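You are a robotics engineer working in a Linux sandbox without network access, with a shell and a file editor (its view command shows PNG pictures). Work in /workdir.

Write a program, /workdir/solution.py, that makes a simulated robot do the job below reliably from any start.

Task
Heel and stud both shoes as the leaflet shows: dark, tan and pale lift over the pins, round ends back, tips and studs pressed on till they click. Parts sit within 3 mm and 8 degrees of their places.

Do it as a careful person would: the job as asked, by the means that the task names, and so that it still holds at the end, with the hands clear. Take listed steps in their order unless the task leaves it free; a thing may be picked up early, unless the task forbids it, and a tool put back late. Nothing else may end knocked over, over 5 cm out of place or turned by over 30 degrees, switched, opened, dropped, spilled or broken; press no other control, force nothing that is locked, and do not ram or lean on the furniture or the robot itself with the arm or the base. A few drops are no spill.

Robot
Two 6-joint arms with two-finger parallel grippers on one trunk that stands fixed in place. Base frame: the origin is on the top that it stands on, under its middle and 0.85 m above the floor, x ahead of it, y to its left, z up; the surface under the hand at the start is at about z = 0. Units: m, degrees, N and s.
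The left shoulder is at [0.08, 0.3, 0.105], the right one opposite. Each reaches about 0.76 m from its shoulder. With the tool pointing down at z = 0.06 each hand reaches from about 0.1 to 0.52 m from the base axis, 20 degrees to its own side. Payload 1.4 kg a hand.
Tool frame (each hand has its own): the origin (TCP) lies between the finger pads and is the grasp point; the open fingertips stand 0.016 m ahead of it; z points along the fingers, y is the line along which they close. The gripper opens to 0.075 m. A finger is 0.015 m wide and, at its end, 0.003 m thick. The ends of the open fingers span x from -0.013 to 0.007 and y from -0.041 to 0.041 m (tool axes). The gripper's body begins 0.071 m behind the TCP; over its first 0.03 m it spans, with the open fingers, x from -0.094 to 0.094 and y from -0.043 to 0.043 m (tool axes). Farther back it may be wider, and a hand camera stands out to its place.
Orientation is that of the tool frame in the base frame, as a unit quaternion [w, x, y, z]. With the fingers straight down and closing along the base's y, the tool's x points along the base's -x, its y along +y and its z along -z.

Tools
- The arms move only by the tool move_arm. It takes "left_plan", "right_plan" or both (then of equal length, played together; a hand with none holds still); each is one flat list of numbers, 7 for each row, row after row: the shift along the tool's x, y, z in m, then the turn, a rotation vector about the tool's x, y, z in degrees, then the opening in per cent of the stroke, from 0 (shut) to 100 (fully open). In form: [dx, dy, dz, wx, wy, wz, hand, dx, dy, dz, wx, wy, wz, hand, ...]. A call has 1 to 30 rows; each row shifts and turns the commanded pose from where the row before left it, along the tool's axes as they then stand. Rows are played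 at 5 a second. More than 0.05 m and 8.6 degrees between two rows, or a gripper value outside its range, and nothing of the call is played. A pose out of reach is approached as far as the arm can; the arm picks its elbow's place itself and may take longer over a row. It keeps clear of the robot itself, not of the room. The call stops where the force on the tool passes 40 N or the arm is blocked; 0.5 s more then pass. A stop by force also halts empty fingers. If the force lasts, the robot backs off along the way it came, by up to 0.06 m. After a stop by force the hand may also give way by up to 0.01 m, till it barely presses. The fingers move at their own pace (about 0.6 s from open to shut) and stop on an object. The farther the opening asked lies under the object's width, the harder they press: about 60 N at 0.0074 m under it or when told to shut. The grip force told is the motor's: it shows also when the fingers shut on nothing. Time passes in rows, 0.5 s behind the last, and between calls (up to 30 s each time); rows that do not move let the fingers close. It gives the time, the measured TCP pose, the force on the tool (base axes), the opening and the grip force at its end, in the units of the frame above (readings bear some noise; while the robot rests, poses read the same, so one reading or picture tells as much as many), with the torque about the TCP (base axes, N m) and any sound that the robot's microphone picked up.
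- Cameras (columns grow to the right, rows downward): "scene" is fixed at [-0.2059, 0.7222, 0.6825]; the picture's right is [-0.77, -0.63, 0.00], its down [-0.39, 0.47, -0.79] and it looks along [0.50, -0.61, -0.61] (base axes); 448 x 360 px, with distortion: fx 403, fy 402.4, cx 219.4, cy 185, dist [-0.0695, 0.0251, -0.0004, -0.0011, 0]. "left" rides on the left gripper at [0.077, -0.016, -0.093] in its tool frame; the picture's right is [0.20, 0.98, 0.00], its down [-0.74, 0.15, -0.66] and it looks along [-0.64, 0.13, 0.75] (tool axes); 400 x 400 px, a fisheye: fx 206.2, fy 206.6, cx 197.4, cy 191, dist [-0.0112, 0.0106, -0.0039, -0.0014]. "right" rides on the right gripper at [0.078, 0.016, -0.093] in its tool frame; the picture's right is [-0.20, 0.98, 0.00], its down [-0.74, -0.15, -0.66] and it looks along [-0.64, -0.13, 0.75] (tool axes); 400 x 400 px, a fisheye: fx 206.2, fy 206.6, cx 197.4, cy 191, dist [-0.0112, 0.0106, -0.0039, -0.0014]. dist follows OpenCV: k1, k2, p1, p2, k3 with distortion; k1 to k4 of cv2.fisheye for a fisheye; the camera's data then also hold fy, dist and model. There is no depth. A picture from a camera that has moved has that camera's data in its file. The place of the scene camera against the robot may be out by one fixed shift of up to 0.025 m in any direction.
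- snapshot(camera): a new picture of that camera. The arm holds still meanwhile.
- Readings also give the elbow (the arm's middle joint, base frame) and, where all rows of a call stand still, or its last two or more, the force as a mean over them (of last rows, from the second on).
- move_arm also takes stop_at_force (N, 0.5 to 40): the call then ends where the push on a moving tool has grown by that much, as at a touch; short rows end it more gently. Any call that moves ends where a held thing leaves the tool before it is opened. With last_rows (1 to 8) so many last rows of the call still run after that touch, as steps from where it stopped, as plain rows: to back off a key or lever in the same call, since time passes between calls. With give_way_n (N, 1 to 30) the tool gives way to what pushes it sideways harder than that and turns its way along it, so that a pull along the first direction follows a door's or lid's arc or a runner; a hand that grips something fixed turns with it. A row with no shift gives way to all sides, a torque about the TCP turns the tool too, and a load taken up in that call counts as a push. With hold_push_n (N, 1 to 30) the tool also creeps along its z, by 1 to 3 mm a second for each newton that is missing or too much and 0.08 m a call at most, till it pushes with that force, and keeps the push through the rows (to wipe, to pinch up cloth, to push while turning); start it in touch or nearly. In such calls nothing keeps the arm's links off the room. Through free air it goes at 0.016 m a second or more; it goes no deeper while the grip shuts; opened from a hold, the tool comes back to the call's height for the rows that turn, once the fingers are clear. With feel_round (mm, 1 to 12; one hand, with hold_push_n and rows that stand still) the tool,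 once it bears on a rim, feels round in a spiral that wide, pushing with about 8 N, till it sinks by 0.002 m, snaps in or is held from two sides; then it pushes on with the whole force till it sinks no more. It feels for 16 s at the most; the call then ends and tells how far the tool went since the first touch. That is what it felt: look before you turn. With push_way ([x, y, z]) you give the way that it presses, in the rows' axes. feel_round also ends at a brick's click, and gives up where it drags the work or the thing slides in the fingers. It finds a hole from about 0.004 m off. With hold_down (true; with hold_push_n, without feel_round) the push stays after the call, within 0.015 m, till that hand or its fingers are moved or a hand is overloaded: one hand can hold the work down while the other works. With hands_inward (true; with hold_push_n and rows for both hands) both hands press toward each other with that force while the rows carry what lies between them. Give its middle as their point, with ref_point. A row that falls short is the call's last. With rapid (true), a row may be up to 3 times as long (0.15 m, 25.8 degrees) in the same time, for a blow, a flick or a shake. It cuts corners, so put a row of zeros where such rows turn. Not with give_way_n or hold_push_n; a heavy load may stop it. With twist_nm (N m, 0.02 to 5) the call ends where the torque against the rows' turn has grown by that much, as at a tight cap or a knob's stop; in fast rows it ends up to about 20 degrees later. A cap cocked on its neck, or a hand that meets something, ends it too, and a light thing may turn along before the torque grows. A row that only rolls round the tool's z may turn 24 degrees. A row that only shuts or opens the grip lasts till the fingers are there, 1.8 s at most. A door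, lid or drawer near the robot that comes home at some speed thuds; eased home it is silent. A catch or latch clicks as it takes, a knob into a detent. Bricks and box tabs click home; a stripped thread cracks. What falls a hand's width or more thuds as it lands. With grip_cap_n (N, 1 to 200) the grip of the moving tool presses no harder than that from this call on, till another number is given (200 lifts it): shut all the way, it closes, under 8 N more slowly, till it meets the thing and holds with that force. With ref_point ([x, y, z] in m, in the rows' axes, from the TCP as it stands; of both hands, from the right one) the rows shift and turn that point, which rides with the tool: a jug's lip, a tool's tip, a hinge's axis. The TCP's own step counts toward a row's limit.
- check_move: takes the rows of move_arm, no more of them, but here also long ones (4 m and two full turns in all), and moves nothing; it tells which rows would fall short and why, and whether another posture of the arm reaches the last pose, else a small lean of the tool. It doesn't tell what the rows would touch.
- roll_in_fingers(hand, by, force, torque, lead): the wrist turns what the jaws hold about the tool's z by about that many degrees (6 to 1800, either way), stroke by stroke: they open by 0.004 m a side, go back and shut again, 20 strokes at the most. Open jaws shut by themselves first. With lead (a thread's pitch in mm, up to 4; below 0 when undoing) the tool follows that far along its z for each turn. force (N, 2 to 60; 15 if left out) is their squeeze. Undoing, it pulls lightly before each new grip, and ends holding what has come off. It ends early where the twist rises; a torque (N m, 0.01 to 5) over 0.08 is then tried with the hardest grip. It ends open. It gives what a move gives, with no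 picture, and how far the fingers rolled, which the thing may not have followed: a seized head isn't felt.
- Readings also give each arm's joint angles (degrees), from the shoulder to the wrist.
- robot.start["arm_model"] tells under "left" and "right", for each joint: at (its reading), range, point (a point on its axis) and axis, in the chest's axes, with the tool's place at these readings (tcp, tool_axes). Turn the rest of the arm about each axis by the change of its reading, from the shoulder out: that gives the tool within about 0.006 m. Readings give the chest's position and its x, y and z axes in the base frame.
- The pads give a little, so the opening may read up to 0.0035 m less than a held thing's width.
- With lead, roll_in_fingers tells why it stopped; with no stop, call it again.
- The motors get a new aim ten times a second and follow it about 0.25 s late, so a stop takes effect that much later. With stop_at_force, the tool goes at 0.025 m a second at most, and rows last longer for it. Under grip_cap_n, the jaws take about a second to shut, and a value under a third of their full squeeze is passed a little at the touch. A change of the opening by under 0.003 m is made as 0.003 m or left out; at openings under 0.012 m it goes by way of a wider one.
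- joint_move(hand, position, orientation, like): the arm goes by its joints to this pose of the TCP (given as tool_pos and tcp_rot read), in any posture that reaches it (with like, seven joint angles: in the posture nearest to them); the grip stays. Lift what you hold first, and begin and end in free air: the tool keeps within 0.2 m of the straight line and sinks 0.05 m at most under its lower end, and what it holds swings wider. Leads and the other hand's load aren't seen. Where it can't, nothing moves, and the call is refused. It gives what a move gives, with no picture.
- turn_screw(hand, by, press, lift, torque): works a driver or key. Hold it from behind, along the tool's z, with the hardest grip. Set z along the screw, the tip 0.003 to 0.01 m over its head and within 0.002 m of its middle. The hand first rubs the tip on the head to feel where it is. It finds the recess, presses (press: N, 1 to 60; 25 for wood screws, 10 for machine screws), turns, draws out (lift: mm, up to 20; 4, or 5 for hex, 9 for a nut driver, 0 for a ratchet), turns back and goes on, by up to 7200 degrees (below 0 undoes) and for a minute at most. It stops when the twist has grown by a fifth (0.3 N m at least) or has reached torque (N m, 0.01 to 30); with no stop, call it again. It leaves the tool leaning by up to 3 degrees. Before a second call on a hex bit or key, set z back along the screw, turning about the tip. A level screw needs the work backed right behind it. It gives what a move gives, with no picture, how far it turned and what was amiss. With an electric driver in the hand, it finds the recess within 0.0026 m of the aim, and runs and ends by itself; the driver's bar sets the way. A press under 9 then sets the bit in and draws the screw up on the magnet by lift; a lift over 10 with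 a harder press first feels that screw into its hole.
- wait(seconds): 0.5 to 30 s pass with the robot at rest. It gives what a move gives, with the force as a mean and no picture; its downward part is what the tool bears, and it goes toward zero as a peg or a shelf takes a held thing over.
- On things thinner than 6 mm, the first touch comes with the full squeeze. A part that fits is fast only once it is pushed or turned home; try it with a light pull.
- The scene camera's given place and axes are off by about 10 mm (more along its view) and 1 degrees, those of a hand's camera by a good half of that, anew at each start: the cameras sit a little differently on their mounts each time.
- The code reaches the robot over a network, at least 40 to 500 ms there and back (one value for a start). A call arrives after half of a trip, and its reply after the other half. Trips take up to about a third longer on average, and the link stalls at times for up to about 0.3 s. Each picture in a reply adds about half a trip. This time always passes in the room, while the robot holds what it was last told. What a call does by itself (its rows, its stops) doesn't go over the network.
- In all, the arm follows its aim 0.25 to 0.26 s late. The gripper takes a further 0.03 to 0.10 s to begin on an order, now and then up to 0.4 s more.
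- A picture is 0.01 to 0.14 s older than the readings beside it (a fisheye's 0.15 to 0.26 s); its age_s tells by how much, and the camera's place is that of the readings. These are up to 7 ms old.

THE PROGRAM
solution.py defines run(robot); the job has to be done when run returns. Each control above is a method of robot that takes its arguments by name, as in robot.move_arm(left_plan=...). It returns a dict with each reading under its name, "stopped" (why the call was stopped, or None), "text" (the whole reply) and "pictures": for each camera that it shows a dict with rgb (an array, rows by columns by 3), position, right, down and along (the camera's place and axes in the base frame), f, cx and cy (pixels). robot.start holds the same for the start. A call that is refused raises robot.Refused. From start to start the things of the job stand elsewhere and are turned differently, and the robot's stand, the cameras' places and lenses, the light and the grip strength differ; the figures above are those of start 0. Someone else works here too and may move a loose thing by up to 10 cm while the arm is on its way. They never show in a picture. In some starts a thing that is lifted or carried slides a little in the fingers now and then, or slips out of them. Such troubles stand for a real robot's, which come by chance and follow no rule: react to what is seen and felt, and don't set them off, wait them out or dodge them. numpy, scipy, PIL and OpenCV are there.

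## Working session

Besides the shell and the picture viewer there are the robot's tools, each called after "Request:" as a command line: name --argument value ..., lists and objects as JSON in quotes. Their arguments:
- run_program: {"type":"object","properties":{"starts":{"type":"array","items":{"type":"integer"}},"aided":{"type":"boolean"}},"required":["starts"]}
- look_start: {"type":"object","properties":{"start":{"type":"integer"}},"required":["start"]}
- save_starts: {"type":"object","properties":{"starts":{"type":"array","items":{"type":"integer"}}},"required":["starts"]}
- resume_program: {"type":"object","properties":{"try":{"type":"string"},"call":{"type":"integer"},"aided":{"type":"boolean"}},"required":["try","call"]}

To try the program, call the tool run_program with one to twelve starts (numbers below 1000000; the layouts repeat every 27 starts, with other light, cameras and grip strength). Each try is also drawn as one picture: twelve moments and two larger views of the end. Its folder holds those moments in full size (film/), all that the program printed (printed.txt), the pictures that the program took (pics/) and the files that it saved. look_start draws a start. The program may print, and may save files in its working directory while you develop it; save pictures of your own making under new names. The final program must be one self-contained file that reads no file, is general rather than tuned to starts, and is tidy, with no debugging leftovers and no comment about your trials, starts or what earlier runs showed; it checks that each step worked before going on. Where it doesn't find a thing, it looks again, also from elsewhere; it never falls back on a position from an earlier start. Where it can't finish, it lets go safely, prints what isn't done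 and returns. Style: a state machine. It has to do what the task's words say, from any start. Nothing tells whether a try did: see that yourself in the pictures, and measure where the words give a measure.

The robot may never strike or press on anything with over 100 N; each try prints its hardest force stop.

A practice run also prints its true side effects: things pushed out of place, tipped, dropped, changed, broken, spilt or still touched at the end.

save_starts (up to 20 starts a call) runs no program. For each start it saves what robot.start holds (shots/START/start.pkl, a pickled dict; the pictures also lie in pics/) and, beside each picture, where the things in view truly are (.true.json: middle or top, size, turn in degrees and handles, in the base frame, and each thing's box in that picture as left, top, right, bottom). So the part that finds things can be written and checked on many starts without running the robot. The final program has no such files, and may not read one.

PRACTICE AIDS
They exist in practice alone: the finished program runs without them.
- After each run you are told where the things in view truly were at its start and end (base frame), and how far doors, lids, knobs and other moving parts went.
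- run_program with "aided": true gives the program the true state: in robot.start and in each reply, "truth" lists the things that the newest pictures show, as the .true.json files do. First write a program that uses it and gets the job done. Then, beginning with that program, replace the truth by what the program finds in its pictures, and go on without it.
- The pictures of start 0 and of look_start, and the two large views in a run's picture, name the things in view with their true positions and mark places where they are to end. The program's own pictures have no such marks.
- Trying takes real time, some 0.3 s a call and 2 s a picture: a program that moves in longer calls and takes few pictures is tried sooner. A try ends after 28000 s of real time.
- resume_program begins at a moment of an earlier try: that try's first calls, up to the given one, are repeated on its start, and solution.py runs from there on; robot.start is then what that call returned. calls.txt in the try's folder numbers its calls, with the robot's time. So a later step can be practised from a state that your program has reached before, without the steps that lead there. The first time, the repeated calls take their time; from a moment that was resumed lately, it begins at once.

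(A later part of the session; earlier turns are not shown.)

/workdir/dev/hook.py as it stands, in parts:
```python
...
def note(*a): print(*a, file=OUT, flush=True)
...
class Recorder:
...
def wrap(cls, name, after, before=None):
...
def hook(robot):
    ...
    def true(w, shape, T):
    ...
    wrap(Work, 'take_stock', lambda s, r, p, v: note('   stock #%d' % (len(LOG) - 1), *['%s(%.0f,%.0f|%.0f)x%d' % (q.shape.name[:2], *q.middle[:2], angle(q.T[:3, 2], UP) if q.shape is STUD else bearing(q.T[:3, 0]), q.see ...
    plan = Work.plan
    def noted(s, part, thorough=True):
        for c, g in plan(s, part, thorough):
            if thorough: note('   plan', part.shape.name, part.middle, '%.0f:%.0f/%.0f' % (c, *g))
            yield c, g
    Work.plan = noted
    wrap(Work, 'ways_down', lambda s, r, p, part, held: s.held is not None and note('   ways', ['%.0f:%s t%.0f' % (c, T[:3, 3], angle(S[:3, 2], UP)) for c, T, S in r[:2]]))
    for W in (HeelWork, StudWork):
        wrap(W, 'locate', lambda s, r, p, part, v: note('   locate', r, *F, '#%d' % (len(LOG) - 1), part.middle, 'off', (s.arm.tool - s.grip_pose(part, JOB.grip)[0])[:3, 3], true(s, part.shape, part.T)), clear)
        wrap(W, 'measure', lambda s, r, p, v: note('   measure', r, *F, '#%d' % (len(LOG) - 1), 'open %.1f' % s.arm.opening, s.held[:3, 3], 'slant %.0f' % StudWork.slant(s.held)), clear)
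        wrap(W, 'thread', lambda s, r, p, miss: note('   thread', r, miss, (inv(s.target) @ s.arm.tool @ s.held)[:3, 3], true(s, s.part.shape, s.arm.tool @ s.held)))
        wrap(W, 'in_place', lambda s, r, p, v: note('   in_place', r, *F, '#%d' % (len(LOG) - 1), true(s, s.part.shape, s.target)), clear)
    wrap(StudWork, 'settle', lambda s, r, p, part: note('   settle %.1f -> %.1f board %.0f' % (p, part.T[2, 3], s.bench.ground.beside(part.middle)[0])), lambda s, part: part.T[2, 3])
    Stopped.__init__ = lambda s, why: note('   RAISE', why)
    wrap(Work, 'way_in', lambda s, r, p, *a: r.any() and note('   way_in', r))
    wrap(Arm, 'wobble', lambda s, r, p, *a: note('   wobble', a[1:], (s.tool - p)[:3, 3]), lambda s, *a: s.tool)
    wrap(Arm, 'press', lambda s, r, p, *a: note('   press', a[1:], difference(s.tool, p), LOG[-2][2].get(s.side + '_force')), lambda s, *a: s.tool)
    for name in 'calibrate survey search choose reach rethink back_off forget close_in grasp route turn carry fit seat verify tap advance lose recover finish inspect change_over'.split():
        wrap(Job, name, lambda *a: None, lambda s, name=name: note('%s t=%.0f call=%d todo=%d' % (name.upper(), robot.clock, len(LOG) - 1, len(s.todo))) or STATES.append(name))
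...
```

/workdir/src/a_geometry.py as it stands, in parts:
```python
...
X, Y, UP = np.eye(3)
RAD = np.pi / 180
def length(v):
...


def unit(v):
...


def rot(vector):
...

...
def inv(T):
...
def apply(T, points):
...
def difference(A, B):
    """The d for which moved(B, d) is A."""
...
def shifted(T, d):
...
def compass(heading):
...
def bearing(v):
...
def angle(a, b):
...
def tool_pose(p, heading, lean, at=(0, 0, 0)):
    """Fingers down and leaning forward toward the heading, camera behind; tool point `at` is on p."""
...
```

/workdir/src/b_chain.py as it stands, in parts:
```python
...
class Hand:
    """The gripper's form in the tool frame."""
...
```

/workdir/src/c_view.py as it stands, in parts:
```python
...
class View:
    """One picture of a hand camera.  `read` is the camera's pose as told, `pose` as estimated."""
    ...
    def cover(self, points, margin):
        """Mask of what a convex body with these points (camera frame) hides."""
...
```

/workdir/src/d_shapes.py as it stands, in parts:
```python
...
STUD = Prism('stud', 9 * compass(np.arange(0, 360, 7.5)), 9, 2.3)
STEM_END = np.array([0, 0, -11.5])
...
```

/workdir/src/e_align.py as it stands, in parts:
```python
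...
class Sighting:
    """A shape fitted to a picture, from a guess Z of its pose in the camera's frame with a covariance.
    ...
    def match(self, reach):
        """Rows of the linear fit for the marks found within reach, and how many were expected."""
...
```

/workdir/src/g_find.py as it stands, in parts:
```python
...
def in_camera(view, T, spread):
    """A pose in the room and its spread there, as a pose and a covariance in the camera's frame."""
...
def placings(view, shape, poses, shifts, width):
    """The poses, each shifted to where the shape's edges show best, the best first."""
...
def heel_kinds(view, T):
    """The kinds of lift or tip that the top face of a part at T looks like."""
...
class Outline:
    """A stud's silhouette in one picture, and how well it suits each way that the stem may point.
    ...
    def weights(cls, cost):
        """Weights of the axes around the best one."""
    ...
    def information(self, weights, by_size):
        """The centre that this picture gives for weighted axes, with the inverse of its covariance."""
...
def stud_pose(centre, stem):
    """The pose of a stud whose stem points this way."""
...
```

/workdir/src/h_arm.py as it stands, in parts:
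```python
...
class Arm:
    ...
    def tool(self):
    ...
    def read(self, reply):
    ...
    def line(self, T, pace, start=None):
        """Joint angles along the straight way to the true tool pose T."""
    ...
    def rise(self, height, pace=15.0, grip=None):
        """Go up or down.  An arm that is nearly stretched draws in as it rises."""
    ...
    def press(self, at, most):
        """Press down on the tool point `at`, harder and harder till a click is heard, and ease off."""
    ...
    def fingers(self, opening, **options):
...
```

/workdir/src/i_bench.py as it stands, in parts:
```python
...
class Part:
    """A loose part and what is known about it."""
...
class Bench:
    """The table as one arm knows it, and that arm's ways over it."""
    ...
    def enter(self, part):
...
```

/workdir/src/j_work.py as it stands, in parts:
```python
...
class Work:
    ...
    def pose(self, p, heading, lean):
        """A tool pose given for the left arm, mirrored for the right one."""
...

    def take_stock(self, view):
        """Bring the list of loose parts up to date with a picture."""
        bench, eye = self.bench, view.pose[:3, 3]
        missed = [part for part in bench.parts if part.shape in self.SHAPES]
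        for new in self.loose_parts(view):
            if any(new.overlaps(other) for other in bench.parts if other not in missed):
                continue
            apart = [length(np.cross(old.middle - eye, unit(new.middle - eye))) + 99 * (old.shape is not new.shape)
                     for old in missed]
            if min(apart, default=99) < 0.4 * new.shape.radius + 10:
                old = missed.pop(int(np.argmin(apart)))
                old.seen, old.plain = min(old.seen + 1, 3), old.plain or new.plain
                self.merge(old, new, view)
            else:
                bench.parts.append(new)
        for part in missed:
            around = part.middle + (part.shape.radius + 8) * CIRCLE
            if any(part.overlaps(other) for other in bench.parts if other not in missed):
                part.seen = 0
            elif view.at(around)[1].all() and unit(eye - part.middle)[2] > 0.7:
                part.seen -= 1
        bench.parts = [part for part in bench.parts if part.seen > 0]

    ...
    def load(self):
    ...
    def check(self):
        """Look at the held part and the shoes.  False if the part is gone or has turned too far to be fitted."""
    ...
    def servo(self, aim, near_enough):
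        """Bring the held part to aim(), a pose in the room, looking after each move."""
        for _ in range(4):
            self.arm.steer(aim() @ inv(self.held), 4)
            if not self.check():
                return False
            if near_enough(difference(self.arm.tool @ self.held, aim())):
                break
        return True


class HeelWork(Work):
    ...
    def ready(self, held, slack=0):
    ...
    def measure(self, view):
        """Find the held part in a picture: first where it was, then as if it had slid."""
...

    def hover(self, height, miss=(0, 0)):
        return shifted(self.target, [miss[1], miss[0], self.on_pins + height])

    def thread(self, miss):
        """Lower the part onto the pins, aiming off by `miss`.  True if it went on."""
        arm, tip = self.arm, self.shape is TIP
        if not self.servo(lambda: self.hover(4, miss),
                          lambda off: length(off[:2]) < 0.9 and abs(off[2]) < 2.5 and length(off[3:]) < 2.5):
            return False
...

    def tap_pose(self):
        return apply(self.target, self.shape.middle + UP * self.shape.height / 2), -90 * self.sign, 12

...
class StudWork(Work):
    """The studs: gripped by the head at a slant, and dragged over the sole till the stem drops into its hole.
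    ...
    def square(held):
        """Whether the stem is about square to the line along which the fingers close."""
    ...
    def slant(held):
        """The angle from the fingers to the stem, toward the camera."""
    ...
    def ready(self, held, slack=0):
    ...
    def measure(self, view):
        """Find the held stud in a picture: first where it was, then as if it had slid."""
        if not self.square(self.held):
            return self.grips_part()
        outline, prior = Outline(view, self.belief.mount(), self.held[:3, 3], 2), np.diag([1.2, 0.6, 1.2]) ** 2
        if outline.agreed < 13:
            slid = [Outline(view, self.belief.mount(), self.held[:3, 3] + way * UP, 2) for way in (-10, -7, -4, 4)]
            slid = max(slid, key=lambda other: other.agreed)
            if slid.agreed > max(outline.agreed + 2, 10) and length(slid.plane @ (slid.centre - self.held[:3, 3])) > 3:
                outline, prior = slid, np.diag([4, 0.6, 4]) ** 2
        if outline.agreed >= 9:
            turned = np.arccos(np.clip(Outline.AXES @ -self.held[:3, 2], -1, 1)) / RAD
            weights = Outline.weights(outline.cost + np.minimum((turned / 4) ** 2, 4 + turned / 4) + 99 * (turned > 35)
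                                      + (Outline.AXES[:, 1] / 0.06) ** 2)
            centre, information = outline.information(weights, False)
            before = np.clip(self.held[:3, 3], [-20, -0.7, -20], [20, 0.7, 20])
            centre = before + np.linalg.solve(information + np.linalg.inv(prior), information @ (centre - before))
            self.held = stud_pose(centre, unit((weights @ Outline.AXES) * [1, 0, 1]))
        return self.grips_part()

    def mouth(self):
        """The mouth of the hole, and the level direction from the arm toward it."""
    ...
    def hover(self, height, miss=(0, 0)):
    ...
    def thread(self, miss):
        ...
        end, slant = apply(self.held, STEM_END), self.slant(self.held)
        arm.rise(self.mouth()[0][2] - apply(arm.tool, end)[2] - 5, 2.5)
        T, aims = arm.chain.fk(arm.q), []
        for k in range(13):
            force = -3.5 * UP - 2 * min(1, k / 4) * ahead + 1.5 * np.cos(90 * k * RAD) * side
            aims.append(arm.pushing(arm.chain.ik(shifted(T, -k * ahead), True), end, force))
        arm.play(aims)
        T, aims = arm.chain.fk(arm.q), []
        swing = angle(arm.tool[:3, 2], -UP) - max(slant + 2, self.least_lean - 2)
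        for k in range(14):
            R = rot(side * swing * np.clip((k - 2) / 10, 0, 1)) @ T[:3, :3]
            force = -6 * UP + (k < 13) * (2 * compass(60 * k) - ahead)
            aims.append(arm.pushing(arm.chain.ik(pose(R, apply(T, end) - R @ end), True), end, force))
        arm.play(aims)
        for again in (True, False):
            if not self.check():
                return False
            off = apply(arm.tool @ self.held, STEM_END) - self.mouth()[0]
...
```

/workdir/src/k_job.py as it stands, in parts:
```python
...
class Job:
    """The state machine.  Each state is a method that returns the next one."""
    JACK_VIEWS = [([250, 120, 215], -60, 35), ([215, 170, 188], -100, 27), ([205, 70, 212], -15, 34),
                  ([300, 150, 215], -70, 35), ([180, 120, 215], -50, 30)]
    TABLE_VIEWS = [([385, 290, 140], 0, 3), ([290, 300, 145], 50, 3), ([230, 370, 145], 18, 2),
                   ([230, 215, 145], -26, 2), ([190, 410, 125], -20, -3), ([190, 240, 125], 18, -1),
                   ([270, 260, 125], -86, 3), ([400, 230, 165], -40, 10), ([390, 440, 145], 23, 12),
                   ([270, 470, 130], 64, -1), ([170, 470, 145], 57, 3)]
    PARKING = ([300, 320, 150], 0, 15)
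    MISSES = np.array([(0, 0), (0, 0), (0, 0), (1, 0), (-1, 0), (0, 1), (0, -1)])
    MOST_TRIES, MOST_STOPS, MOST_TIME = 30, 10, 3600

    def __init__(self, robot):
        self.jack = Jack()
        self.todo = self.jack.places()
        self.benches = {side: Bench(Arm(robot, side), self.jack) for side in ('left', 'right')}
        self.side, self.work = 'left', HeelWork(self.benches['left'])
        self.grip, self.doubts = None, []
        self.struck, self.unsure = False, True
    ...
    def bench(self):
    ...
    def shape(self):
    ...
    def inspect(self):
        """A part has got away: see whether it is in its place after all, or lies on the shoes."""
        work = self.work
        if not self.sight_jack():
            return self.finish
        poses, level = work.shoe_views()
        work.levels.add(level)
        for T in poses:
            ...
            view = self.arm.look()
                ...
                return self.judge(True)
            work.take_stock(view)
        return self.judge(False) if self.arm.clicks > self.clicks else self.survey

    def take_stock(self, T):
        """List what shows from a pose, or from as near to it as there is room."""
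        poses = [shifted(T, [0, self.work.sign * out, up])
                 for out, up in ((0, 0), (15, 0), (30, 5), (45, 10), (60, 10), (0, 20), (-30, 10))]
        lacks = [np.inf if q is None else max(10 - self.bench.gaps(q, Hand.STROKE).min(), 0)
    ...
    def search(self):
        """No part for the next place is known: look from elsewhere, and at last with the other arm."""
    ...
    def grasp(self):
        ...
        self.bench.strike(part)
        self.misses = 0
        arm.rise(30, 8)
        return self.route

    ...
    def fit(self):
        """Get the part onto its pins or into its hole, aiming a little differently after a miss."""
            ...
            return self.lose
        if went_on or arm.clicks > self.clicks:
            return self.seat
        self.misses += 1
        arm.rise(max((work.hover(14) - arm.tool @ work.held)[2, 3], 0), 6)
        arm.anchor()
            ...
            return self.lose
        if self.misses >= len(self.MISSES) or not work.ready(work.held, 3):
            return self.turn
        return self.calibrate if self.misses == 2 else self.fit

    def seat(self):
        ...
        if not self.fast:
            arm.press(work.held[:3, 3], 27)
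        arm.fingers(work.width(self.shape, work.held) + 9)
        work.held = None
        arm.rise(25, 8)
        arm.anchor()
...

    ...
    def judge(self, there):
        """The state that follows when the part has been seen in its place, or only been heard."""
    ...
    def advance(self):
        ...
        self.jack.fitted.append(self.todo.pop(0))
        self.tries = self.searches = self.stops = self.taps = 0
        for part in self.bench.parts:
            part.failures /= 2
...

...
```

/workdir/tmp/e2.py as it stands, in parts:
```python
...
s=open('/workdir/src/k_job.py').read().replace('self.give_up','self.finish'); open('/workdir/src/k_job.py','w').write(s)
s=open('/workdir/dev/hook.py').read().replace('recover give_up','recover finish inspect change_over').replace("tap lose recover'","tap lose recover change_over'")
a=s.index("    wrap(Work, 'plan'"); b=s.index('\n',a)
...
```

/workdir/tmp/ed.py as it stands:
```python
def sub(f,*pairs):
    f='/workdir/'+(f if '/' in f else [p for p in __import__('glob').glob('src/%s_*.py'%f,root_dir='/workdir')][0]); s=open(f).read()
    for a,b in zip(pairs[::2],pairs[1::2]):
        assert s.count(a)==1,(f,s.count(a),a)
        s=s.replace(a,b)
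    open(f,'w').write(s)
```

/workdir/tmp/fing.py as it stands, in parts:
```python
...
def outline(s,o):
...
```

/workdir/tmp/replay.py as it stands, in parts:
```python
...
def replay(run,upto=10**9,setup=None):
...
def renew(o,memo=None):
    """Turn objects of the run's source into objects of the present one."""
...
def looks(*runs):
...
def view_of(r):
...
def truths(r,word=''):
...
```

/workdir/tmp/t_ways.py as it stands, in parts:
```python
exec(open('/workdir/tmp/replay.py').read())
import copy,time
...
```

```bash
cd /workdir && cat src/g_find.py | sed -n 1,125p; cat > tmp/a.py <<'E'
import pickle,cv2,numpy as np
log=pickle.load(open('/workdir/runs/030_start6/log.pkl','rb'))
ims=[]
for n in (208,211,219,231,278,len(log)-300):
    while log[n][0]!='snapshot': n+=1
    p=list(log[n][2]['pictures'].values())[0]; im=cv2.imdecode(p['rgb'],-1)[...,::-1].copy(); im=cv2.resize(im[60:300,80:320],(400,400)); cv2.putText(im,str(n),(5,20),0,.7,(0,0,255),2); ims.append(im)
cv2.imwrite('tmp/a.png',np.vstack([np.hstack(ims[:3]),np.hstack(ims[3:])]))
E
python3 tmp/a.py
```

```text
# ---------------------------------------------------------------------------- finding things in a picture

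def in_camera(view, T, spread):
    """A pose in the room and its spread there, as a pose and a covariance in the camera's frame."""
    turn = np.kron(np.eye(2), view.pose[:3, :3])
    return inv(view.pose) @ T, turn.T @ np.diag(np.square(spread)) @ turn


def placings(view, shape, poses, shifts, width):
    """The poses, each shifted to where the shape's edges show best, the best first."""
    scored = []
    for T in poses:
        points, _, normals = marks(view, shape, inv(view.pose) @ T)
        if len(points) >= 8:
            few = slice(None, None, len(points) // 50 + 1)
            px = view.project(points[few] + (shifts @ view.pose[:3, :3])[:, None])
            score = edge_score(view, shape, px, normals[few], width)
            scored.append((score.max(), shifted(T, shifts[score.argmax()])))
    return [T for _, T in sorted(scored, key=lambda pair: -pair[0])]


def square(half, pace):
    ticks = np.arange(-half, half + 1, pace)
    return level_grid(ticks, ticks, 0).reshape(-1, 3)


def heel_kinds(view, T):
    """The kinds of lift or tip that the top face of a part at T looks like."""
    face = np.vstack([f * TIP.rim for f in (0.85, 0.7)] + [np.outer(np.arange(-15, 16, 3), Y)]) + 5 * UP
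    colours, seen = view.at(apply(T, face))
    if seen.mean() < 0.5:
        return []
    red, green, blue = typical = np.median(colours[seen], 0)
    if np.percentile(length(colours[seen] - typical), 85) > 0.12 * length(typical) + 0.13 * view.light:
        return []
    if red > 1.39 * green and red * np.sqrt(green / view.light) > 1.5 * blue:
        return [TAN]
    if green > 0.54 * view.light:
        return [PALE] * int(red > 1.25 * blue)
    return [DARK] * int(red > 1.09 * green) + [TIP] * int(0.85 * green < red < 1.3 * green)


def bores_show(view, shape, T):
    for bore in shape.bores:
        middle = bore.mean(0)
        inside, seen = view.at(apply(T, np.vstack([middle, middle + 1.7 * CIRCLE])))
        around = view.at(apply(T, middle + 8 * CIRCLE))[0]
        if seen.all() and inside.sum(1).min() > 0.87 * np.percentile(around.sum(1), 15):
            return False
    return True


class TopView:
    """What lies around a camera as seen from above, at the height of the parts, one cell to the mm."""

    def __init__(self, view, level):
        self.view, self.level = view, level
        eye, ticks = view.pose[:3, 3], np.arange(-270, 271)
        self.points = level_grid(eye[0] + ticks, eye[1] + ticks, level)
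        self.colour, self.seen = view.at(self.points)
        self.seen &= unit(eye - self.points)[..., 2] > 0.45

    def heels(self):
        """Shapes and poses of the lifts and tips, from their pairs of holes or as dark patches."""
        view, grey = self.view, self.colour.mean(2)
        hollow = 1 - grey / np.maximum(morph(grey, cv2.MORPH_CLOSE, 13), 1)
        holes = peaks(hollow * (depth_in(self.seen) > 7), 0.17, 8)
        guesses = [((holes[a] + holes[b]) / 2, bearing(holes[a] - holes[b]) + np.array([0, 180]))
                   for a, b in sorted(cKDTree(holes).query_pairs(26.5)) if length(holes[a] - holes[b]) > 19.5]
        for shade in (self.colour[..., 2], tint(self.colour), 1.7 * tint(self.colour)):
            dark = depth_in(morph(self.seen & (shade < 0.5 * view.light), cv2.MORPH_CLOSE, 9))
            guesses += [(cell, np.arange(0, 360, 15)) for cell in peaks(dark, 16, 30) if dark[tuple(cell)] < 40
                        and all(length(cell - other) > 5 or len(yaws) == 2 for other, yaws in guesses)]
        found = []
        for cell, yaws in guesses:
            centre = self.points[0, 0] + [*cell, -5]
            if all(length(centre - T[:3, 3]) > 25 for _, T in found):
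                fits = [fit for shape in heel_kinds(view, pose(0.8 * np.eye(3), centre + UP))
                        for fit in self.heel_fits(shape, centre, yaws)]
                if fits:
                    fit = max(fits, key=lambda fit: fit.count * (2 - 1 / fit.share))
                    found.append((fit.shape, view.pose @ fit.Z))
        return found

    def heel_fits(self, shape, centre, yaws):
        view, tried = self.view, []
        for T in placings(view, shape, [pose(rot(UP * yaw), centre) for yaw in yaws], square(6, 2), 1.5):
            if all(angle(T[:3, 0], other) > 50 for other in tried):
                tried.append(T[:3, 0])
                fit = Sighting(view, shape, *in_camera(view, T, [4, 4, 6, 5, 5, 7]))
                T = view.pose @ fit.Z
                if (fit.share > 0.75 and fit.count > 28 and -20 < T[2, 3] - self.level < 12
                        and shape in heel_kinds(view, T) and bores_show(view, shape, T)):
                    yield fit

    def studs(self):
        """Outlines of the black patches that have a stud's size and stand out from the ground."""
        light = self.view.light
        neutral = self.colour[..., 1] - self.colour[..., 0] < 0.06 * light
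        black = np.clip((0.55 - tint(self.colour) / light) / 0.15, 0, 1) * neutral * self.seen
        black = morph(black.astype(np.float32), cv2.MORPH_CLOSE, 7)
        found = []
        for cell in peaks(cv2.GaussianBlur(black, (0, 0), 3.5) - cv2.GaussianBlur(black, (0, 0), 10), 0.27, 12):
            point = self.points[tuple(cell)]
            colours, seen = self.view.at(point + 18 * CIRCLE)
            if seen.sum() >= 9 and (seen & (tint(colours) > 0.7 * light)).sum() >= 5:
                outline = Outline(self.view, self.view.pose, point)
                if outline.round and all(length(outline.centre - other.centre) > 10 for other in found):
                    found.append(outline)
        return found


class Outline:
    """A stud's silhouette in one picture, and how well it suits each way that the stem may point.

    The picture is laid, in mm, on a plane that faces the camera and goes through the guessed centre.
    """
    RISE = np.linspace(-1, 1, 900)
    AXES = compass(137.508 * np.arange(900)) * np.sqrt(1 - RISE ** 2)[:, None] + np.outer(RISE, UP)
    SPOKES = compass(np.arange(0, 360, 10))[:, :2]
    FACE = level_grid(np.arange(-9, 10), np.arange(-9, 10), 0).reshape(-1, 3)[:, :2]

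    def __init__(self, view, camera, centre, reach=3):
        self.view, self.camera = view, camera
```

View /workdir/tmp/a.png

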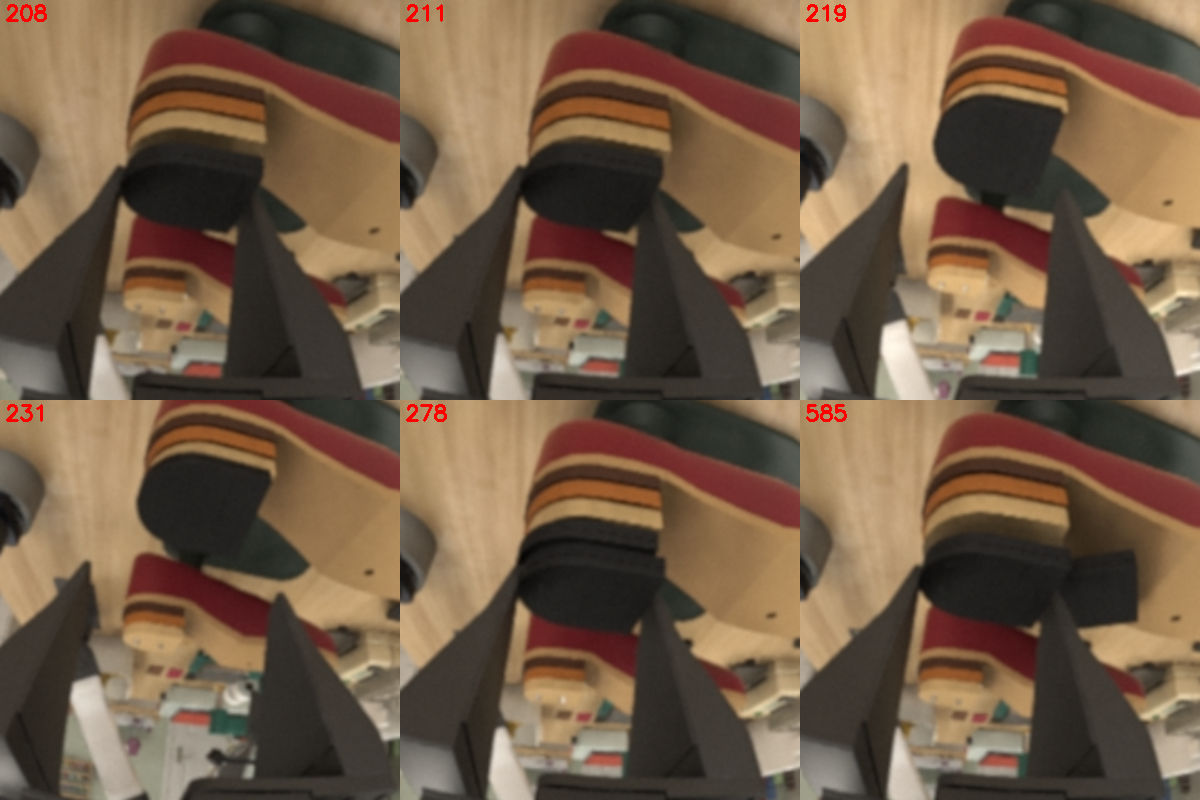

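```bash
cd /workdir && cat > tmp/e1.py <<'E'
exec(open('/workdir/tmp/ed.py').read())
sub('j','''        if not self.check():
            return False
        off = difference(arm.tool @ self.held, self.target)
        return length(off[:2]) < 3.2 and off[2] < (3 if tip else 5) and length(off[3:]) < 8
''','''        felt = self.above
        if not self.check():
            return False
        off = difference(arm.tool @ self.held, self.target)
        return length(off[:2]) < 3.2 and max(off[2], felt - 1) < (3 if tip else 5) and length(off[3:]) < 8
''','''    def tap_pose(self):
        return apply(self.target, self.shape.middle''','''    def askew(self, view):
        """A list with the part that lies over its place without being on the pins, if there is one."""
        guesses = [shifted(self.target, self.on_pins * share * UP) for share in (0.5, 1)]
        fits = [Sighting(view, self.shape, *in_camera(view, T, [4, 4, 3, 10, 10, 10]))
                for T in placings(view, self.shape, guesses, square(14, 2), 1.5)]
        fits = [fit for fit in fits if fit.share > 0.62 and self.shape in heel_kinds(view, view.pose @ fit.Z)]
        return [Part(self.shape, view.pose @ max(fits, key=lambda fit: fit.share).Z)] if fits else []

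    def tap_pose(self):
        return apply(self.target, self.shape.middle''','''    def take_stock(self, view):
''','''    def askew(self, view):
        return []

    def take_stock(self, view):
''')
sub('k','''            work.take_stock(view)
        return self.judge(False) if self.arm.clicks > self.clicks else self.survey
''','''            work.take_stock(view)
            for part in work.askew(view):
                self.bench.enter(part)
        if self.arm.clicks > self.clicks:
            return self.judge(False)
        return self.choose if any(part.on_shoe for part in self.bench.parts) else self.survey
''','''        if went_on or arm.clicks > self.clicks:
            return self.seat
        self.misses += 1
''','''        return self.seat if went_on or arm.clicks > self.clicks else self.miss

    def miss(self):
        """The part has not gone on: lift it for another try, or for another grip."""
        work, arm = self.work, self.arm
        self.misses += 1
''','''            arm.press(work.held[:3, 3], 27)
''','''            arm.press(work.held[:3, 3], 27)
        if not self.fast and self.shape is TIP and self.misses < 4:
            return self.miss
''')
s=open('/workdir/dev/hook.py').read().replace("carry fit seat","carry fit miss seat").replace("    wrap(Arm, 'wobble',","    wrap(HeelWork, 'askew', lambda s, r, p, v: note('   askew', *F, [(q.middle, true(s, q.shape, q.T)) for q in r]), clear)\n    wrap(Arm, 'wobble',");open('/workdir/dev/hook.py','w').write(s)
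E
python3 tmp/e1.py; cat > tmp/a.py <<'E'
exec(open('/workdir/tmp/replay.py').read())
for n in (219,231):
    G={}
    def setup(N):
        f=N['HeelWork'].in_place
        def g(s,v): G['v']=v; return f(s,v)
        N['HeelWork'].in_place=g
    job=replay('030_start6',n,setup); w=renew(job.work); v=renew(G['v'])
    print(n,[(difference(p.T,w.target)) for p in w.askew(v)])
    for T in placings(v,w.shape,[shifted(w.target,w.on_pins*s*UP) for s in (.5,1)],square(14,2),1.5):
        f=Sighting(v,w.shape,*in_camera(v,T,[4,4,3,10,10,10])); print('   ',f.share,f.count,difference(v.pose@f.Z,w.target),[k.name for k in heel_kinds(v,v.pose@f.Z)])
E
python3 tmp/a.py
cat > tmp/t_thread.py <<'E'
import re,glob,numpy as np
np.set_printoptions(precision=1,suppress=True,linewidth=200)
rows=[]
for f in sorted(glob.glob('/workdir/runs/0[23][780]_start*/verbose.txt')):
    todo=99; k=0
    for l in open(f):
        m=re.match(r'([A-Z_]+) t=\d+ call=(\d+) todo=(\d+)',l)
        if m:
            todo=int(m[3]); call=int(m[2])
            if m[1]=='GRASP': k=0
            if m[1]=='FIT': hov=[]
        if todo>8: continue
        if l.startswith('   measure'): op=float(re.search(r'open (\S+)',l)[1]); held=[float(x) for x in re.search(r'\[(.*?)\]',l)[1].split()]; sl=int(l.split()[-1])
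        if l.startswith('   thread') and 'err' in l:
            b=re.findall(r'\[(.*?)\]',l); e=[float(x) for x in b[2].split()]; t=re.search(r'tilt (\d+)/(\d+)',l)
            rows.append((f.split('/')[3],call,todo,k,'True' in l,op,held,sl,e,int(t[1]),int(t[2]))); k+=1
first=[r for r in rows if r[3]==0]
print(len(first),'first tries ok',np.mean([r[4] for r in first]))
for k in range(1,7): x=[r[4] for r in rows if r[3]==k]; print('try',k+1,len(x),sum(x))
for lo,hi in ((0,16.2),(16.2,16.7),(16.7,17.1),(17.1,17.5),(17.5,30)):
    x=[r[4] for r in first if lo<=r[5]<hi]; print('opening',lo,hi,len(x),sum(x))
for r in first:
    if not r[4]: print(r[0][1:],r[1],'todo',r[2],'open',r[5],'held',r[6],'slant',r[7],'err',r[8],'tilt %d/%d'%r[9:],'tries',max(q[3] for q in rows if q[0]==r[0] and q[2]==r[2] and 0<=q[1]-r[1]<110)+1)
E
python3 tmp/t_thread.py
```

```text
219 [array([ -3.15,   4.75,   4.85, -12.13,   0.09,   1.4 ])]
    0.6808510638297872 32 [ -3.15   4.75   4.85 -12.13   0.09   1.4 ] ['tip']
    0.6808510638297872 32 [ -3.12   4.39   4.47 -12.1    0.3    1.22] ['tip']
231 [array([ -3.21,   4.31,   4.13, -11.75,   1.63,   0.1 ])]
    0.6046511627906976 26 [ -3.13   7.11   8.73 -21.97 -14.57   8.12] ['tip']
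    0.6595744680851063 31 [ -3.21   4.31   4.13 -11.75   1.63   0.1 ] ['tip']
279 first tries ok 0.9139784946236559
try 2 22 6
try 3 15 2
try 4 13 1
try 5 11 2
try 6 9 1
try 7 3 0
opening 0 16.2 8 1
opening 16.2 16.7 161 155
opening 16.7 17.1 85 82
opening 17.1 17.5 16 15
opening 17.5 30 9 2
27_start17 557 todo 1 open 16.7 held [-0.0, 0.4, 11.3] slant 3 err [0.3, 0.9, 3.7] tilt 33/3 tries 1
27_start22 517 todo 3 open 18.0 held [-1.2, -0.0, 13.9] slant 30 err [2.7, 0.6, -2.2] tilt 3/14 tries 2
27_start23 537 todo 6 open 15.6 held [4.2, 0.8, 15.3] slant 36 err [-0.4, -2.6, 0.2] tilt 2/3 tries 6
27_start23 633 todo 6 open 15.6 held [-0.6, 0.0, 10.7] slant 35 err [0.8, 0.6, -1.2] tilt 2/5 tries 6
27_start23 731 todo 6 open 15.6 held [0.6, 0.0, 11.5] slant 35 err [0.5, -0.4, -0.8] tilt 2/4 tries 6
27_start23 837 todo 6 open 15.6 held [-0.3, -0.0, 13.9] slant 27 err [2.3, 2.2, -3.5] tilt 2/10 tries 6
27_start23 875 todo 6 open 16.0 held [-1.6, -0.7, 10.3] slant 32 err [3.1, 1.4, -2.3] tilt 2/1 tries 6
27_start23 975 todo 6 open 15.6 held [-0.9, -0.2, 15.1] slant 35 err [3.4, 2.5, -2.4] tilt 2/3 tries 1
27_start23 1378 todo 2 open 15.6 held [-1.5, -0.7, 13.1] slant 30 err [3.3, 1.9, -1.9] tilt 3/1 tries 2
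27_start24 761 todo 2 open 16.6 held [1.8, -1.1, 13.2] slant 43 err [1.4, -2.2, -1.0] tilt 2/16 tries 6
27_start36 694 todo 2 open 17.7 held [-1.0, -1.3, 10.5] slant 29 err [3.0, -0.9, -1.5] tilt 4/13 tries 6
28_start10 436 todo 6 open 16.6 held [3.6, 0.6, 13.5] slant 36 err [1.4, -0.8, -0.8] tilt 2/3 tries 2
28_start14 725 todo 2 open 16.4 held [-1.2, 0.4, 11.3] slant 35 err [2.3, 0.5, -2.0] tilt 2/0 tries 2
28_start4 310 todo 8 open 16.3 held [2.6, 0.2, 14.3] slant 35 err [-0.5, -2.7, -0.1] tilt 0/2 tries 2
28_start4 707 todo 3 open 17.6 held [-0.5, -1.4, 10.2] slant 44 err [0.8, -2.6, -0.8] tilt 3/14 tries 7
28_start4 862 todo 2 open 17.4 held [-0.5, -1.1, 11.7] slant 42 err [0.1, -4.0, -0.0] tilt 3/12 tries 3
28_start4 995 todo 1 open 17.8 held [-0.6, -0.6, 11.6] slant 45 err [0.9, -1.7, -1.5] tilt 2/16 tries 3
28_start7 393 todo 8 open 16.8 held [0.9, 0.9, 12.2] slant 37 err [-0.1, -1.9, -1.3] tilt 2/5 tries 2
30_start10 841 todo 2 open 16.6 held [-2.9, 0.1, 10.3] slant 29 err [-1.5, -38.5, 4.1] tilt 2/0 tries 4
30_start10 986 todo 1 open 17.6 held [3.6, 0.1, 10.4] slant 38 err [-1.7, -2.0, -5.3] tilt 1/151 tries 7
30_start10 1137 todo 1 open 17.6 held [-2.9, -0.9, 16.2] slant 26 err [3.5, 1.1, -2.6] tilt 2/18 tries 4
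30_start57 349 todo 8 open 16.6 held [8.3, 1.1, 20.4] slant 37 err [4.2, 3.1, -0.7] tilt 2/2 tries 5
30_start57 887 todo 1 open 16.8 held [-0.8, 0.3, 10.7] slant 11 err [2.9, 2.1, -2.3] tilt 37/15 tries 7
30_start59 658 todo 2 open 18.2 held [2.2, -1.6, 9.2] slant 47 err [-0.0, -3.7, -1.1] tilt 2/12 tries 5
```

```bash
cd /workdir && sed -n 125,210p src/g_find.py; ls runs/*/looks.pkl | tr '\n' ' '; cat > tmp/hvst.py <<'E'
exec(open('/workdir/tmp/replay.py').read())
looks(*sys.argv[1:])
E
(python3 tmp/hvst.py 028_start4 030_start59 030_start57 >/dev/null 2>&1 &  python3 tmp/hvst.py 030_start10 030_start55 030_start67 > /dev/null 2>&1; wait); ls runs/030*/looks.pkl
```

```text
        self.view, self.camera = view, camera
        self.face(centre)
        shifts = square(reach, 1)[:, :2]
        rings = [np.nan_to_num(np.clip(self.shade(shifts[:, None] + r * self.SPOKES), 0.35, 0.7), nan=0.5).mean(1)
                 for r in (3, 6, 13)]
        self.face(centre + shifts[(2 * rings[2] - rings[1] - rings[0] - 0.002 * length(shifts)).argmax()] @ self.plane)
        rim = self.rim()
        self.agreed = 0
        if len(rim) >= 10:
            self.fit(rim)
        self.round = self.agreed >= 19 and self.agreed > 0.68 * len(rim)

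    def face(self, centre):
        self.centre, self.eye = centre, self.camera[:3, 3]
        self.toward = unit(self.eye - centre)
        across = unit(np.cross(self.camera[:3, 1], self.toward))
        self.plane = np.array([across, np.cross(self.toward, across)])

    def shade(self, places):
        """Tint at places of the plane as a share of the light; not a number where the view is blocked."""
        px = self.view.project(apply(inv(self.camera), self.centre + places @ self.plane))
        return np.where(self.view.within(px), tint(self.view.sample(px)) / self.view.light, np.nan)

    def rim(self):
        radii = np.arange(0.5, 15, 0.25)
        shade = self.shade(self.SPOKES[:, None] * radii[:, None])
        inner, radii = shade[:, 5:-6], radii[8:-3]
        step = np.nan_to_num((shade[:, 11:] - inner) * (shade[:, :-11] < 0.55))
        peak = (step >= np.roll(step, 1, 1)) & (step >= np.roll(step, -1, 1))
        worth = np.minimum(step / np.fmax(inner, 0.02), 1) * (radii + 12) * peak
        i, k = np.arange(len(step)), np.clip(worth.argmax(1), 1, len(radii) - 2)
        a, b, c = step[i, k - 1], step[i, k], step[i, k + 1]
        found = (b > 0.06) & (a > 0) & (c > 0) & peak[i, k]
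        return (self.SPOKES * (radii[k] + 0.125 * (a - c) / np.minimum(a - 2 * b + c, -1e-6))[:, None])[found]

    def fit(self, rim):
        lean = self.AXES @ self.plane.T
        along = np.abs(lean @ self.SPOKES.T)
        support = 8.4 * np.sqrt(np.maximum(1 - along ** 2, 0)) + 3.9 * along + 0.35

        def beyond(points):
            return (points - state[:, None, :2]) @ self.SPOKES.T - support[:, None]

        state = np.zeros((len(self.AXES), 3))
        for scale in (2.0, 1.0, 0.5, 0.4):
            excess = beyond(rim)
            J = np.dstack([self.SPOKES[excess.argmax(2)], np.ones(excess.shape[:2])])
            error = excess.max(2) - state[:, 2:]
            weighted = (J / (1 + (error[..., None] / scale) ** 2)).transpose(0, 2, 1)
            prior = np.diag([0.01, 0.01, 2])
            state += np.linalg.solve(weighted @ J + prior, weighted @ error[..., None] - prior @ state[..., None])[..., 0]
        error = beyond(rim).max(2) - state[:, 2:]
        self.strays, self.swell = (np.abs(error) > 0.5).sum(1), state[:, 2]
        self.agreed = len(rim) - self.strays.min()
        self.centres = self.centre + state[:, :2] @ self.plane
        shade = self.shade(self.FACE)
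        inside = (beyond(self.FACE).max(2) < -1.3) & np.isfinite(shade)
        bright = np.nan_to_num(np.clip((shade - np.nanpercentile(shade, 35) - 0.17) / 0.15, 0, 1))
        places = self.FACE - state[:, None, :2]
        height = np.clip((places @ lean[..., None])[..., 0] / (length(lean)[:, None] ** 2 + 1e-6), 4.5, 11.5)
        stem = np.clip(3.3 - length(places - height[..., None] * lean[:, None]), 0, 1) * (self.AXES @ self.toward > 0)[:, None]
        self.cost = (np.log1p(np.minimum((error / 0.35) ** 2, 8)).sum(1) + (self.swell / 0.4) ** 2
                     + (inside * (0.6 * bright * (1 - stem) + 0.2 * stem * (1 - bright))).sum(1))

    @classmethod
    def weights(cls, cost):
        """Weights of the axes around the best one."""
        near = cls.AXES @ cls.AXES[cost.argmin()] > np.cos(28 * RAD)
        weights = np.exp((cost.min() - cost) / 2) * near
        return weights / weights.sum()

    def information(self, weights, by_size):
        """The centre that this picture gives for weighted axes, with the inverse of its covariance."""
        centre = weights @ self.centres
        distance, along = length(self.eye - centre), np.outer(self.toward, self.toward)
        noise = 0.25 + (36 - self.agreed) / 50 + (weights @ self.strays / 12) ** 2
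        centre = centre + self.toward * distance * (weights @ self.swell) / 9.5
        return centre, (np.eye(3) - along) / noise ** 2 + by_size * along / (distance ** 2 / 2000) ** 2


def stud_pose(centre, stem):
    """The pose of a stud whose stem points this way."""
    swing = np.cross(-UP, stem)
    return pose(rot(unit(swing + 1e-9 * X) * angle(-UP, stem)), centre)
runs/021_start0/looks.pkl runs/021_start1/looks.pkl runs/021_start2/looks.pkl runs/021_start24/looks.pkl runs/021_start3/looks.pkl runs/021_start4/looks.pkl runs/021_start5/looks.pkl runs/021_start6/looks.pkl runs/022_start4/looks.pkl runs/022_start6/looks.pkl runs/023_start10/looks.pkl runs/023_start11/looks.pkl runs/023_start12/looks.pkl runs/023_start14/looks.pkl runs/023_start2/looks.pkl runs/023_start7/looks.pkl runs/023_start8/looks.pkl runs/023_start9/looks.pkl runs/024_start13/looks.pkl runs/024_start15/looks.pkl runs/024_start16/looks.pkl runs/024_start17/looks.pkl runs/024_start18/looks.pkl runs/024_start19/looks.pkl runs/024_start27/looks.pkl runs/024_start28/looks.pkl runs/024_start29/looks.pkl runs/024_start30/looks.pkl runs/024_start32/looks.pkl runs/024_start36/looks.pkl runs/027_start18/looks.pkl runs/027_start23/looks.pkl runs/030_start10/looks.pkl
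runs/030_start55/looks.pkl
runs/030_start57/looks.pkl
runs/030_start59/looks.pkl
runs/030_start67/looks.pkl
```

```bash
cd /workdir && cat > tmp/t_cock.py <<'E'
exec(open('/workdir/tmp/replay.py').read())
# sideways tilt of the held stud: free estimate against the truth's tilt
def est(r,prior=0.2):
    v=view_of(r); held=r['held']; o=Outline(v,r['mount'],held[:3,3],2)
    if o.agreed<9: return None
    A=Outline.AXES; flat=np.arccos(np.clip(unit(A*[1,0,1])@unit(-held[:3,2]*[1,0,1]),-1,1))/RAD
    w=Outline.weights(o.cost+(flat/5)**2+(A[:,1]/prior)**2); a=unit(w@A)
    return np.arcsin(a[1])/RAD,o.agreed,a,o.information(w,False)[0]
for run in sys.argv[1:]:
    last=None; line=[]; print(run)
    for r in looks(run)+[None]:
        ok=r is not None and r['held'] is not None and r['shape']=='stud' and r['state'] in('route','carry','fit') and abs(r['held'][1,2])<.35 and 20<StudWork.slant(r['held'])<50
        if ok:
            e=est(r)
            if e is None: line.append('--'); continue
            T=r['tool']@r['held']; tr=min(truths(r,'stud'),key=lambda t:length(t[1]-T[:3,3]))
            line.append('%+.0f'%e[0]); tail='op %.1f tilt old %.0f new %.0f true %d'%(r['opening'],angle(T[:3,2],UP),angle(r['tool'][:3,:3]@e[2],-UP),tr[2]); n=r['n']
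        elif line and (r is None or r['held'] is None):
            print('  ',n,tail,' '.join(line[:14])); line=[]
E
python3 tmp/t_cock.py 028_start4 030_start59 030_start57 030_start10 030_start55 030_start67
```

```text
028_start4
   322 op 16.3 tilt old 2 new 2 true 2 -0 -- -- -- -- +0 -- -- -- --
   365 op 15.8 tilt old 2 new 2 true 0 +1 -- -- -- -- --
   453 op 15.7 tilt old 3 new 4 true 1 -1 -- -- --
   503 op 15.8 tilt old 38 new 38 true 41 -2 -- -- -- --
   580 op 15.8 tilt old 39 new 38 true 41 -1 -- -- --
   789 op 16.8 tilt old 1 new 2 true 4 +14 -- -- -- +14 -- -- +12 +11 -- -- -- -- +11
   812 op 16.0 tilt old 38 new 39 true 41 +12 -- -- --
   890 op 17.4 tilt old 7 new 12 true 13 +12 -- -- -- +10 -- -- +10 +10 -- -- --
   973 op 15.7 tilt old 42 new 42 true 44 +1
   1023 op 17.6 tilt old 9 new 16 true 17 +15 -- -- -- +14 -- -- +13 +14 -- -- --
030_start59
   334 op 16.1 tilt old 1 new 1 true 0 -0 -- -- -- -- --
   370 op 16.1 tilt old 1 new 2 true 0 -0 -- -- -- --
   404 op 16.1 tilt old 1 new 2 true 2 +3 -- -- --
   433 op 16.1 tilt old 0 new 2 true 0 -3 -- -- -- --
   465 op 16.1 tilt old 4 new 8 true 0 -5 -- -- --
   514 op 16.1 tilt old 1 new 3 true 0 +2
   560 op 16.1 tilt old 42 new 40 true 41 -0 -- -- --
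   716 op 17.8 tilt old 1 new 8 true 7 +14 -- -- -- -- -- -- +10 -- -- +9 +9 -- --
   772 op 17.1 tilt old 38 new 39 true 40 +11 -- -- --
030_start57
   422 op 16.6 tilt old 1 new 3 true 0 -2 -- -- -- -- -- +2 -- -- +2 -1 -- -- --
   448 op 15.8 tilt old 2 new 6 true 1 +0 -- -- -- -- --
   500 op 15.6 tilt old 0 new 1 true 1 -0 -- -- -- -- -- --
   558 op 16.1 tilt old 3 new 6 true 0 +4 -- -- -- -- -- --
   611 op 16.3 tilt old 3 new 9 true 0 -8 -- -- -- --
   653 op 15.6 tilt old 1 new 3 true 1 +2 -- -- --
   785 op 15.6 tilt old 41 new 41 true 41 -4 -- -- -- --
   962 op 16.8 tilt old 2 new 11 true 3 +2 -- +5 -- -- +2 +2 -- -- -- -5 -- -- +2
   988 op 15.6 tilt old 41 new 40 true 41 -1 -- -- --
030_start10
   358 op 15.5 tilt old 0 new 3 true 1 -3 -- -- --
   386 op 15.8 tilt old 5 new 6 true 0 -1 -- -- --
   468 op 15.5 tilt old 41 new 40 true 42 -0 -- -- --
   516 op 15.5 tilt old 1 new 3 true 2 -2 -- -- --
   549 op 15.5 tilt old 3 new 3 true 3 -2 -- -- -- -- --
   609 op 15.5 tilt old 39 new 38 true 41 -1 -- -- -- --
   701 op 15.5 tilt old 39 new 38 true 41 -0 -- -- --
   882 op 16.6 tilt old 2 new 2 true 0 +0 -- -- -- +1 -- -- +0 +1 -- -- -- -1 --
   1064 op 17.6 tilt old 7 new 19 true 152 +10 -- -- -- -- +19 -- -- +18 +6 -- -- -- +15
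   1177 op 17.6 tilt old 14 new 17 true 17 +16 -- -- -- -- -- +12 -- -- +9 +13 -- +13 --
   1205 op 16.2 tilt old 41 new 40 true 41 +8 -- -- -- --
030_start55
   336 op 15.5 tilt old 0 new 2 true 0 +1 -- -- -- --
   372 op 15.5 tilt old 4 new 5 true 2 +2 -- -- --
   399 op 15.5 tilt old 1 new 2 true 0 +1 -- -- --
   427 op 15.5 tilt old 1 new 3 true 0 -2 -- -- -- --
   481 op 15.3 tilt old 3 new 4 true 0 -1 -- -- --
   507 op 15.5 tilt old 40 new 40 true 41 -2 -- -- --
   544 op 15.3 tilt old 1 new 3 true 1 +3
   586 op 15.5 tilt old 3 new 3 true 0 -1 -- -- --
   659 op 15.5 tilt old 41 new 40 true 41 +1 -- -- --
030_start67
   329 op 16.2 tilt old 2 new 2 true 1 -1 -- -- -- --
   360 op 15.9 tilt old 65 new 64 true 90 -10
   380 op 15.9 tilt old 3 new 7 true 1 +2 -- -- -- -- --
   461 op 16.2 tilt old 1 new 2 true 0 -0
   488 op 16.2 tilt old 2 new 2 true 1 +1 -- -- -- -- -- --
   550 op 15.9 tilt old 41 new 40 true 41 -0 -- -- --
   607 op 16.2 tilt old 3 new 3 true 1 +0 -- -- -- --
   654 op 16.2 tilt old 2 new 3 true 1 -2 -- -- --
   729 op 15.9 tilt old 39 new 39 true 41 -3 -- -- -- --
   802 op 16.2 tilt old 40 new 39 true 40 +2 -- -- --
```

```bash
cd /workdir && cat > tmp/e1.py <<'E'
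exec(open('/workdir/tmp/ed.py').read())
sub('j','''            weights = Outline.weights(outline.cost + np.minimum((turned / 4) ** 2, 4 + turned / 4) + 99 * (turned > 35)
                                      + (Outline.AXES[:, 1] / 0.06) ** 2)
''','''            cocked = np.minimum((Outline.AXES[:, 1] / 0.06) ** 2, 3 + (Outline.AXES[:, 1] / 0.25) ** 2)
            weights = Outline.weights(outline.cost + np.minimum((turned / 4) ** 2, 4 + turned / 4) + 99 * (turned > 35)
                                      + cocked)
''','''            self.held = stud_pose(centre, unit((weights @ Outline.AXES) * [1, 0, 1]))
''','''            stem = weights @ Outline.AXES
            stem[1] = np.clip(stem[1], -0.3, 0.3) * (abs(stem[1]) > 0.1)
            self.held = stud_pose(centre, unit(stem))
''','''    def hover(self, height, miss=(0, 0)):
        hole, ahead = self.mouth()
        end = hole + (5 + miss[1]) * ahead + miss[0] * np.cross(UP, ahead) + height * UP
        return tool_pose(end, bearing(ahead), min(self.slant(self.held) + 15, 52), apply(self.held, STEM_END)) @ self.held
''','''    def hover(self, height, miss=(0, 0)):
        """The stud's pose with its stem's end just beyond the hole, tilted forward but not to either side."""
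        hole, ahead = self.mouth()
        side = np.cross(UP, ahead)
        R = (tool_pose(hole, bearing(ahead), min(self.slant(self.held) + 15, 52)) @ self.held)[:3, :3]
        R = rot(ahead * np.arctan2(R[:, 2] @ side, R[2, 2]) / RAD) @ R
        return pose(R, hole + (5 + miss[1]) * ahead + miss[0] * side + height * UP - R @ STEM_END)
''','''        swing = angle(arm.tool[:3, 2], -UP) - max(slant + 2, self.least_lean - 2)
''','''        swing = np.arctan2(arm.tool[:3, 2] @ ahead, -arm.tool[2, 2]) / RAD - max(slant + 2, self.least_lean - 2)
''')
sub('k','''    MISSES = np.array([(0, 0), (0, 0), (0, 0), (1, 0), (-1, 0), (0, 1), (0, -1)])
''','''    MISSES = np.array([(0, 0), (0, 0), (0, 0), (1, 0), (0, 0), (0, 0), (-1, 0), (0, 1), (0, 0), (0, -1), (1, 0), (-1, 0)])
''','''        self.misses = 0
        arm.rise(30, 8)
''','''        arm.rise(30, 8)
''','''        if self.misses >= len(self.MISSES) or not work.ready(work.held, 3):
            return self.turn
        return self.calibrate if self.misses == 2 else self.fit
''','''        if self.misses % 4 == 0 or not work.ready(work.held, 3):
            return self.turn
        return self.calibrate if self.misses % 4 == 2 else self.fit
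''','''self.shape is TIP and self.misses < 4:''','''self.shape is TIP and self.misses < 6:''',
'''        self.tries = self.searches = self.stops = self.taps = 0
''','''        self.tries = self.searches = self.misses = self.stops = self.taps = 0
''')
E
python3 tmp/e1.py; cat > tmp/t_cock.py <<'E'
exec(open('/workdir/tmp/replay.py').read())
class A: pass
def fresh(r):
    v=View(dict(r['pic'],rgb=cv2.imdecode(r['pic']['rgb'],-1))); v.pose=r['pose']
    for f in Hand.fingers(r['opening']): v.free&=~v.cover(apply(inv(r['mount']),f),2)
    return v
w=object.__new__(StudWork); w.shape=STUD; w.belief=A(); w.arm=A(); err=[]
for run in sys.argv[1:]:
    line=[]; print(run); w.held=None
    for r in looks(run)+[None]:
        ok=r is not None and r['held'] is not None and r['shape']=='stud' and r['by'] in('route','check','fit') and abs(r['held'][1,2])<.35 and 20<StudWork.slant(r['held'])<50
        if ok:
            if w.held is None: w.held=r['held']
            w.belief.mount=lambda:r['mount']; w.arm.opening=r['opening']; w.measure(fresh(r))
            T=r['tool']@w.held; T0=r['tool']@r['held']; tr=min(truths(r,'stud'),key=lambda t:length(t[1]-T[:3,3]))
            line.append('%+.0f'%(np.arcsin(-w.held[1,2])/RAD)); n=r['n']
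            if r['by']=='check' and tr[2]<30: err.append((angle(T0[:3,2],UP)-tr[2],angle(T[:3,2],UP)-tr[2]))
        elif line and (r is None or r['held'] is None):
            if any(x not in('+0','-0') for x in line): print('  ',n,' '.join(line[:24]))
            line=[]; w.held=None
print('tilt rms old/new',np.sqrt(np.mean(np.square(err),0)),len(err))
b=Bench.__new__(Bench); w.mouth=lambda:(np.array([300,0,135.]),compass(40)); w.held=stud_pose([0,0,11],unit([.55,.22,.8])); T=w.hover(7); print(apply(T,STEM_END),T[:3,2]@np.cross(UP,compass(40)),angle(T[:3,2],UP))
E
python3 tmp/t_cock.py 028_start4 030_start59 030_start57 030_start10 030_start55 030_start67
```

```text
028_start4
   789 +7 +12 +15 +15 +15 +15 +15 +14 +12 +14 +14 +14 +15 +13 +12 +11 +11 +11 +11 +10 +9 +10 +0 +0
   821 +9 +8 +8 +7
   899 +8 +8 +11 +10 +11 +10 +10 +10 +10 +10 +10 +9
   1032 +12 +15 +16 +15 +15 +15 +14 +14 +15 +14 +15 +14
030_start59
   722 +12 +15 +15 +15 +15 +14 +12 +12 +13 +11 +11 +9 +10 +10 +10 +10 +10 +9 +10 +9 +9 +7
030_start57
030_start10
   1064 +0 +0 +0 +0 +7 +17 +6 +17 +18 +15 +15 +14 +18 +18 +0 +6 +0 +0 +0 +15 +0 +0 +0 +0
   1183 +11 +13 +14 +15 +15 +15 +15 +15 +15 +14 +14 +14 +14 +15
030_start55
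030_start67
tilt rms old/new [5.37 3.96] 269
[303.83   3.21 142.  ] -1.9886376163266343e-17 14.620700851025353
```

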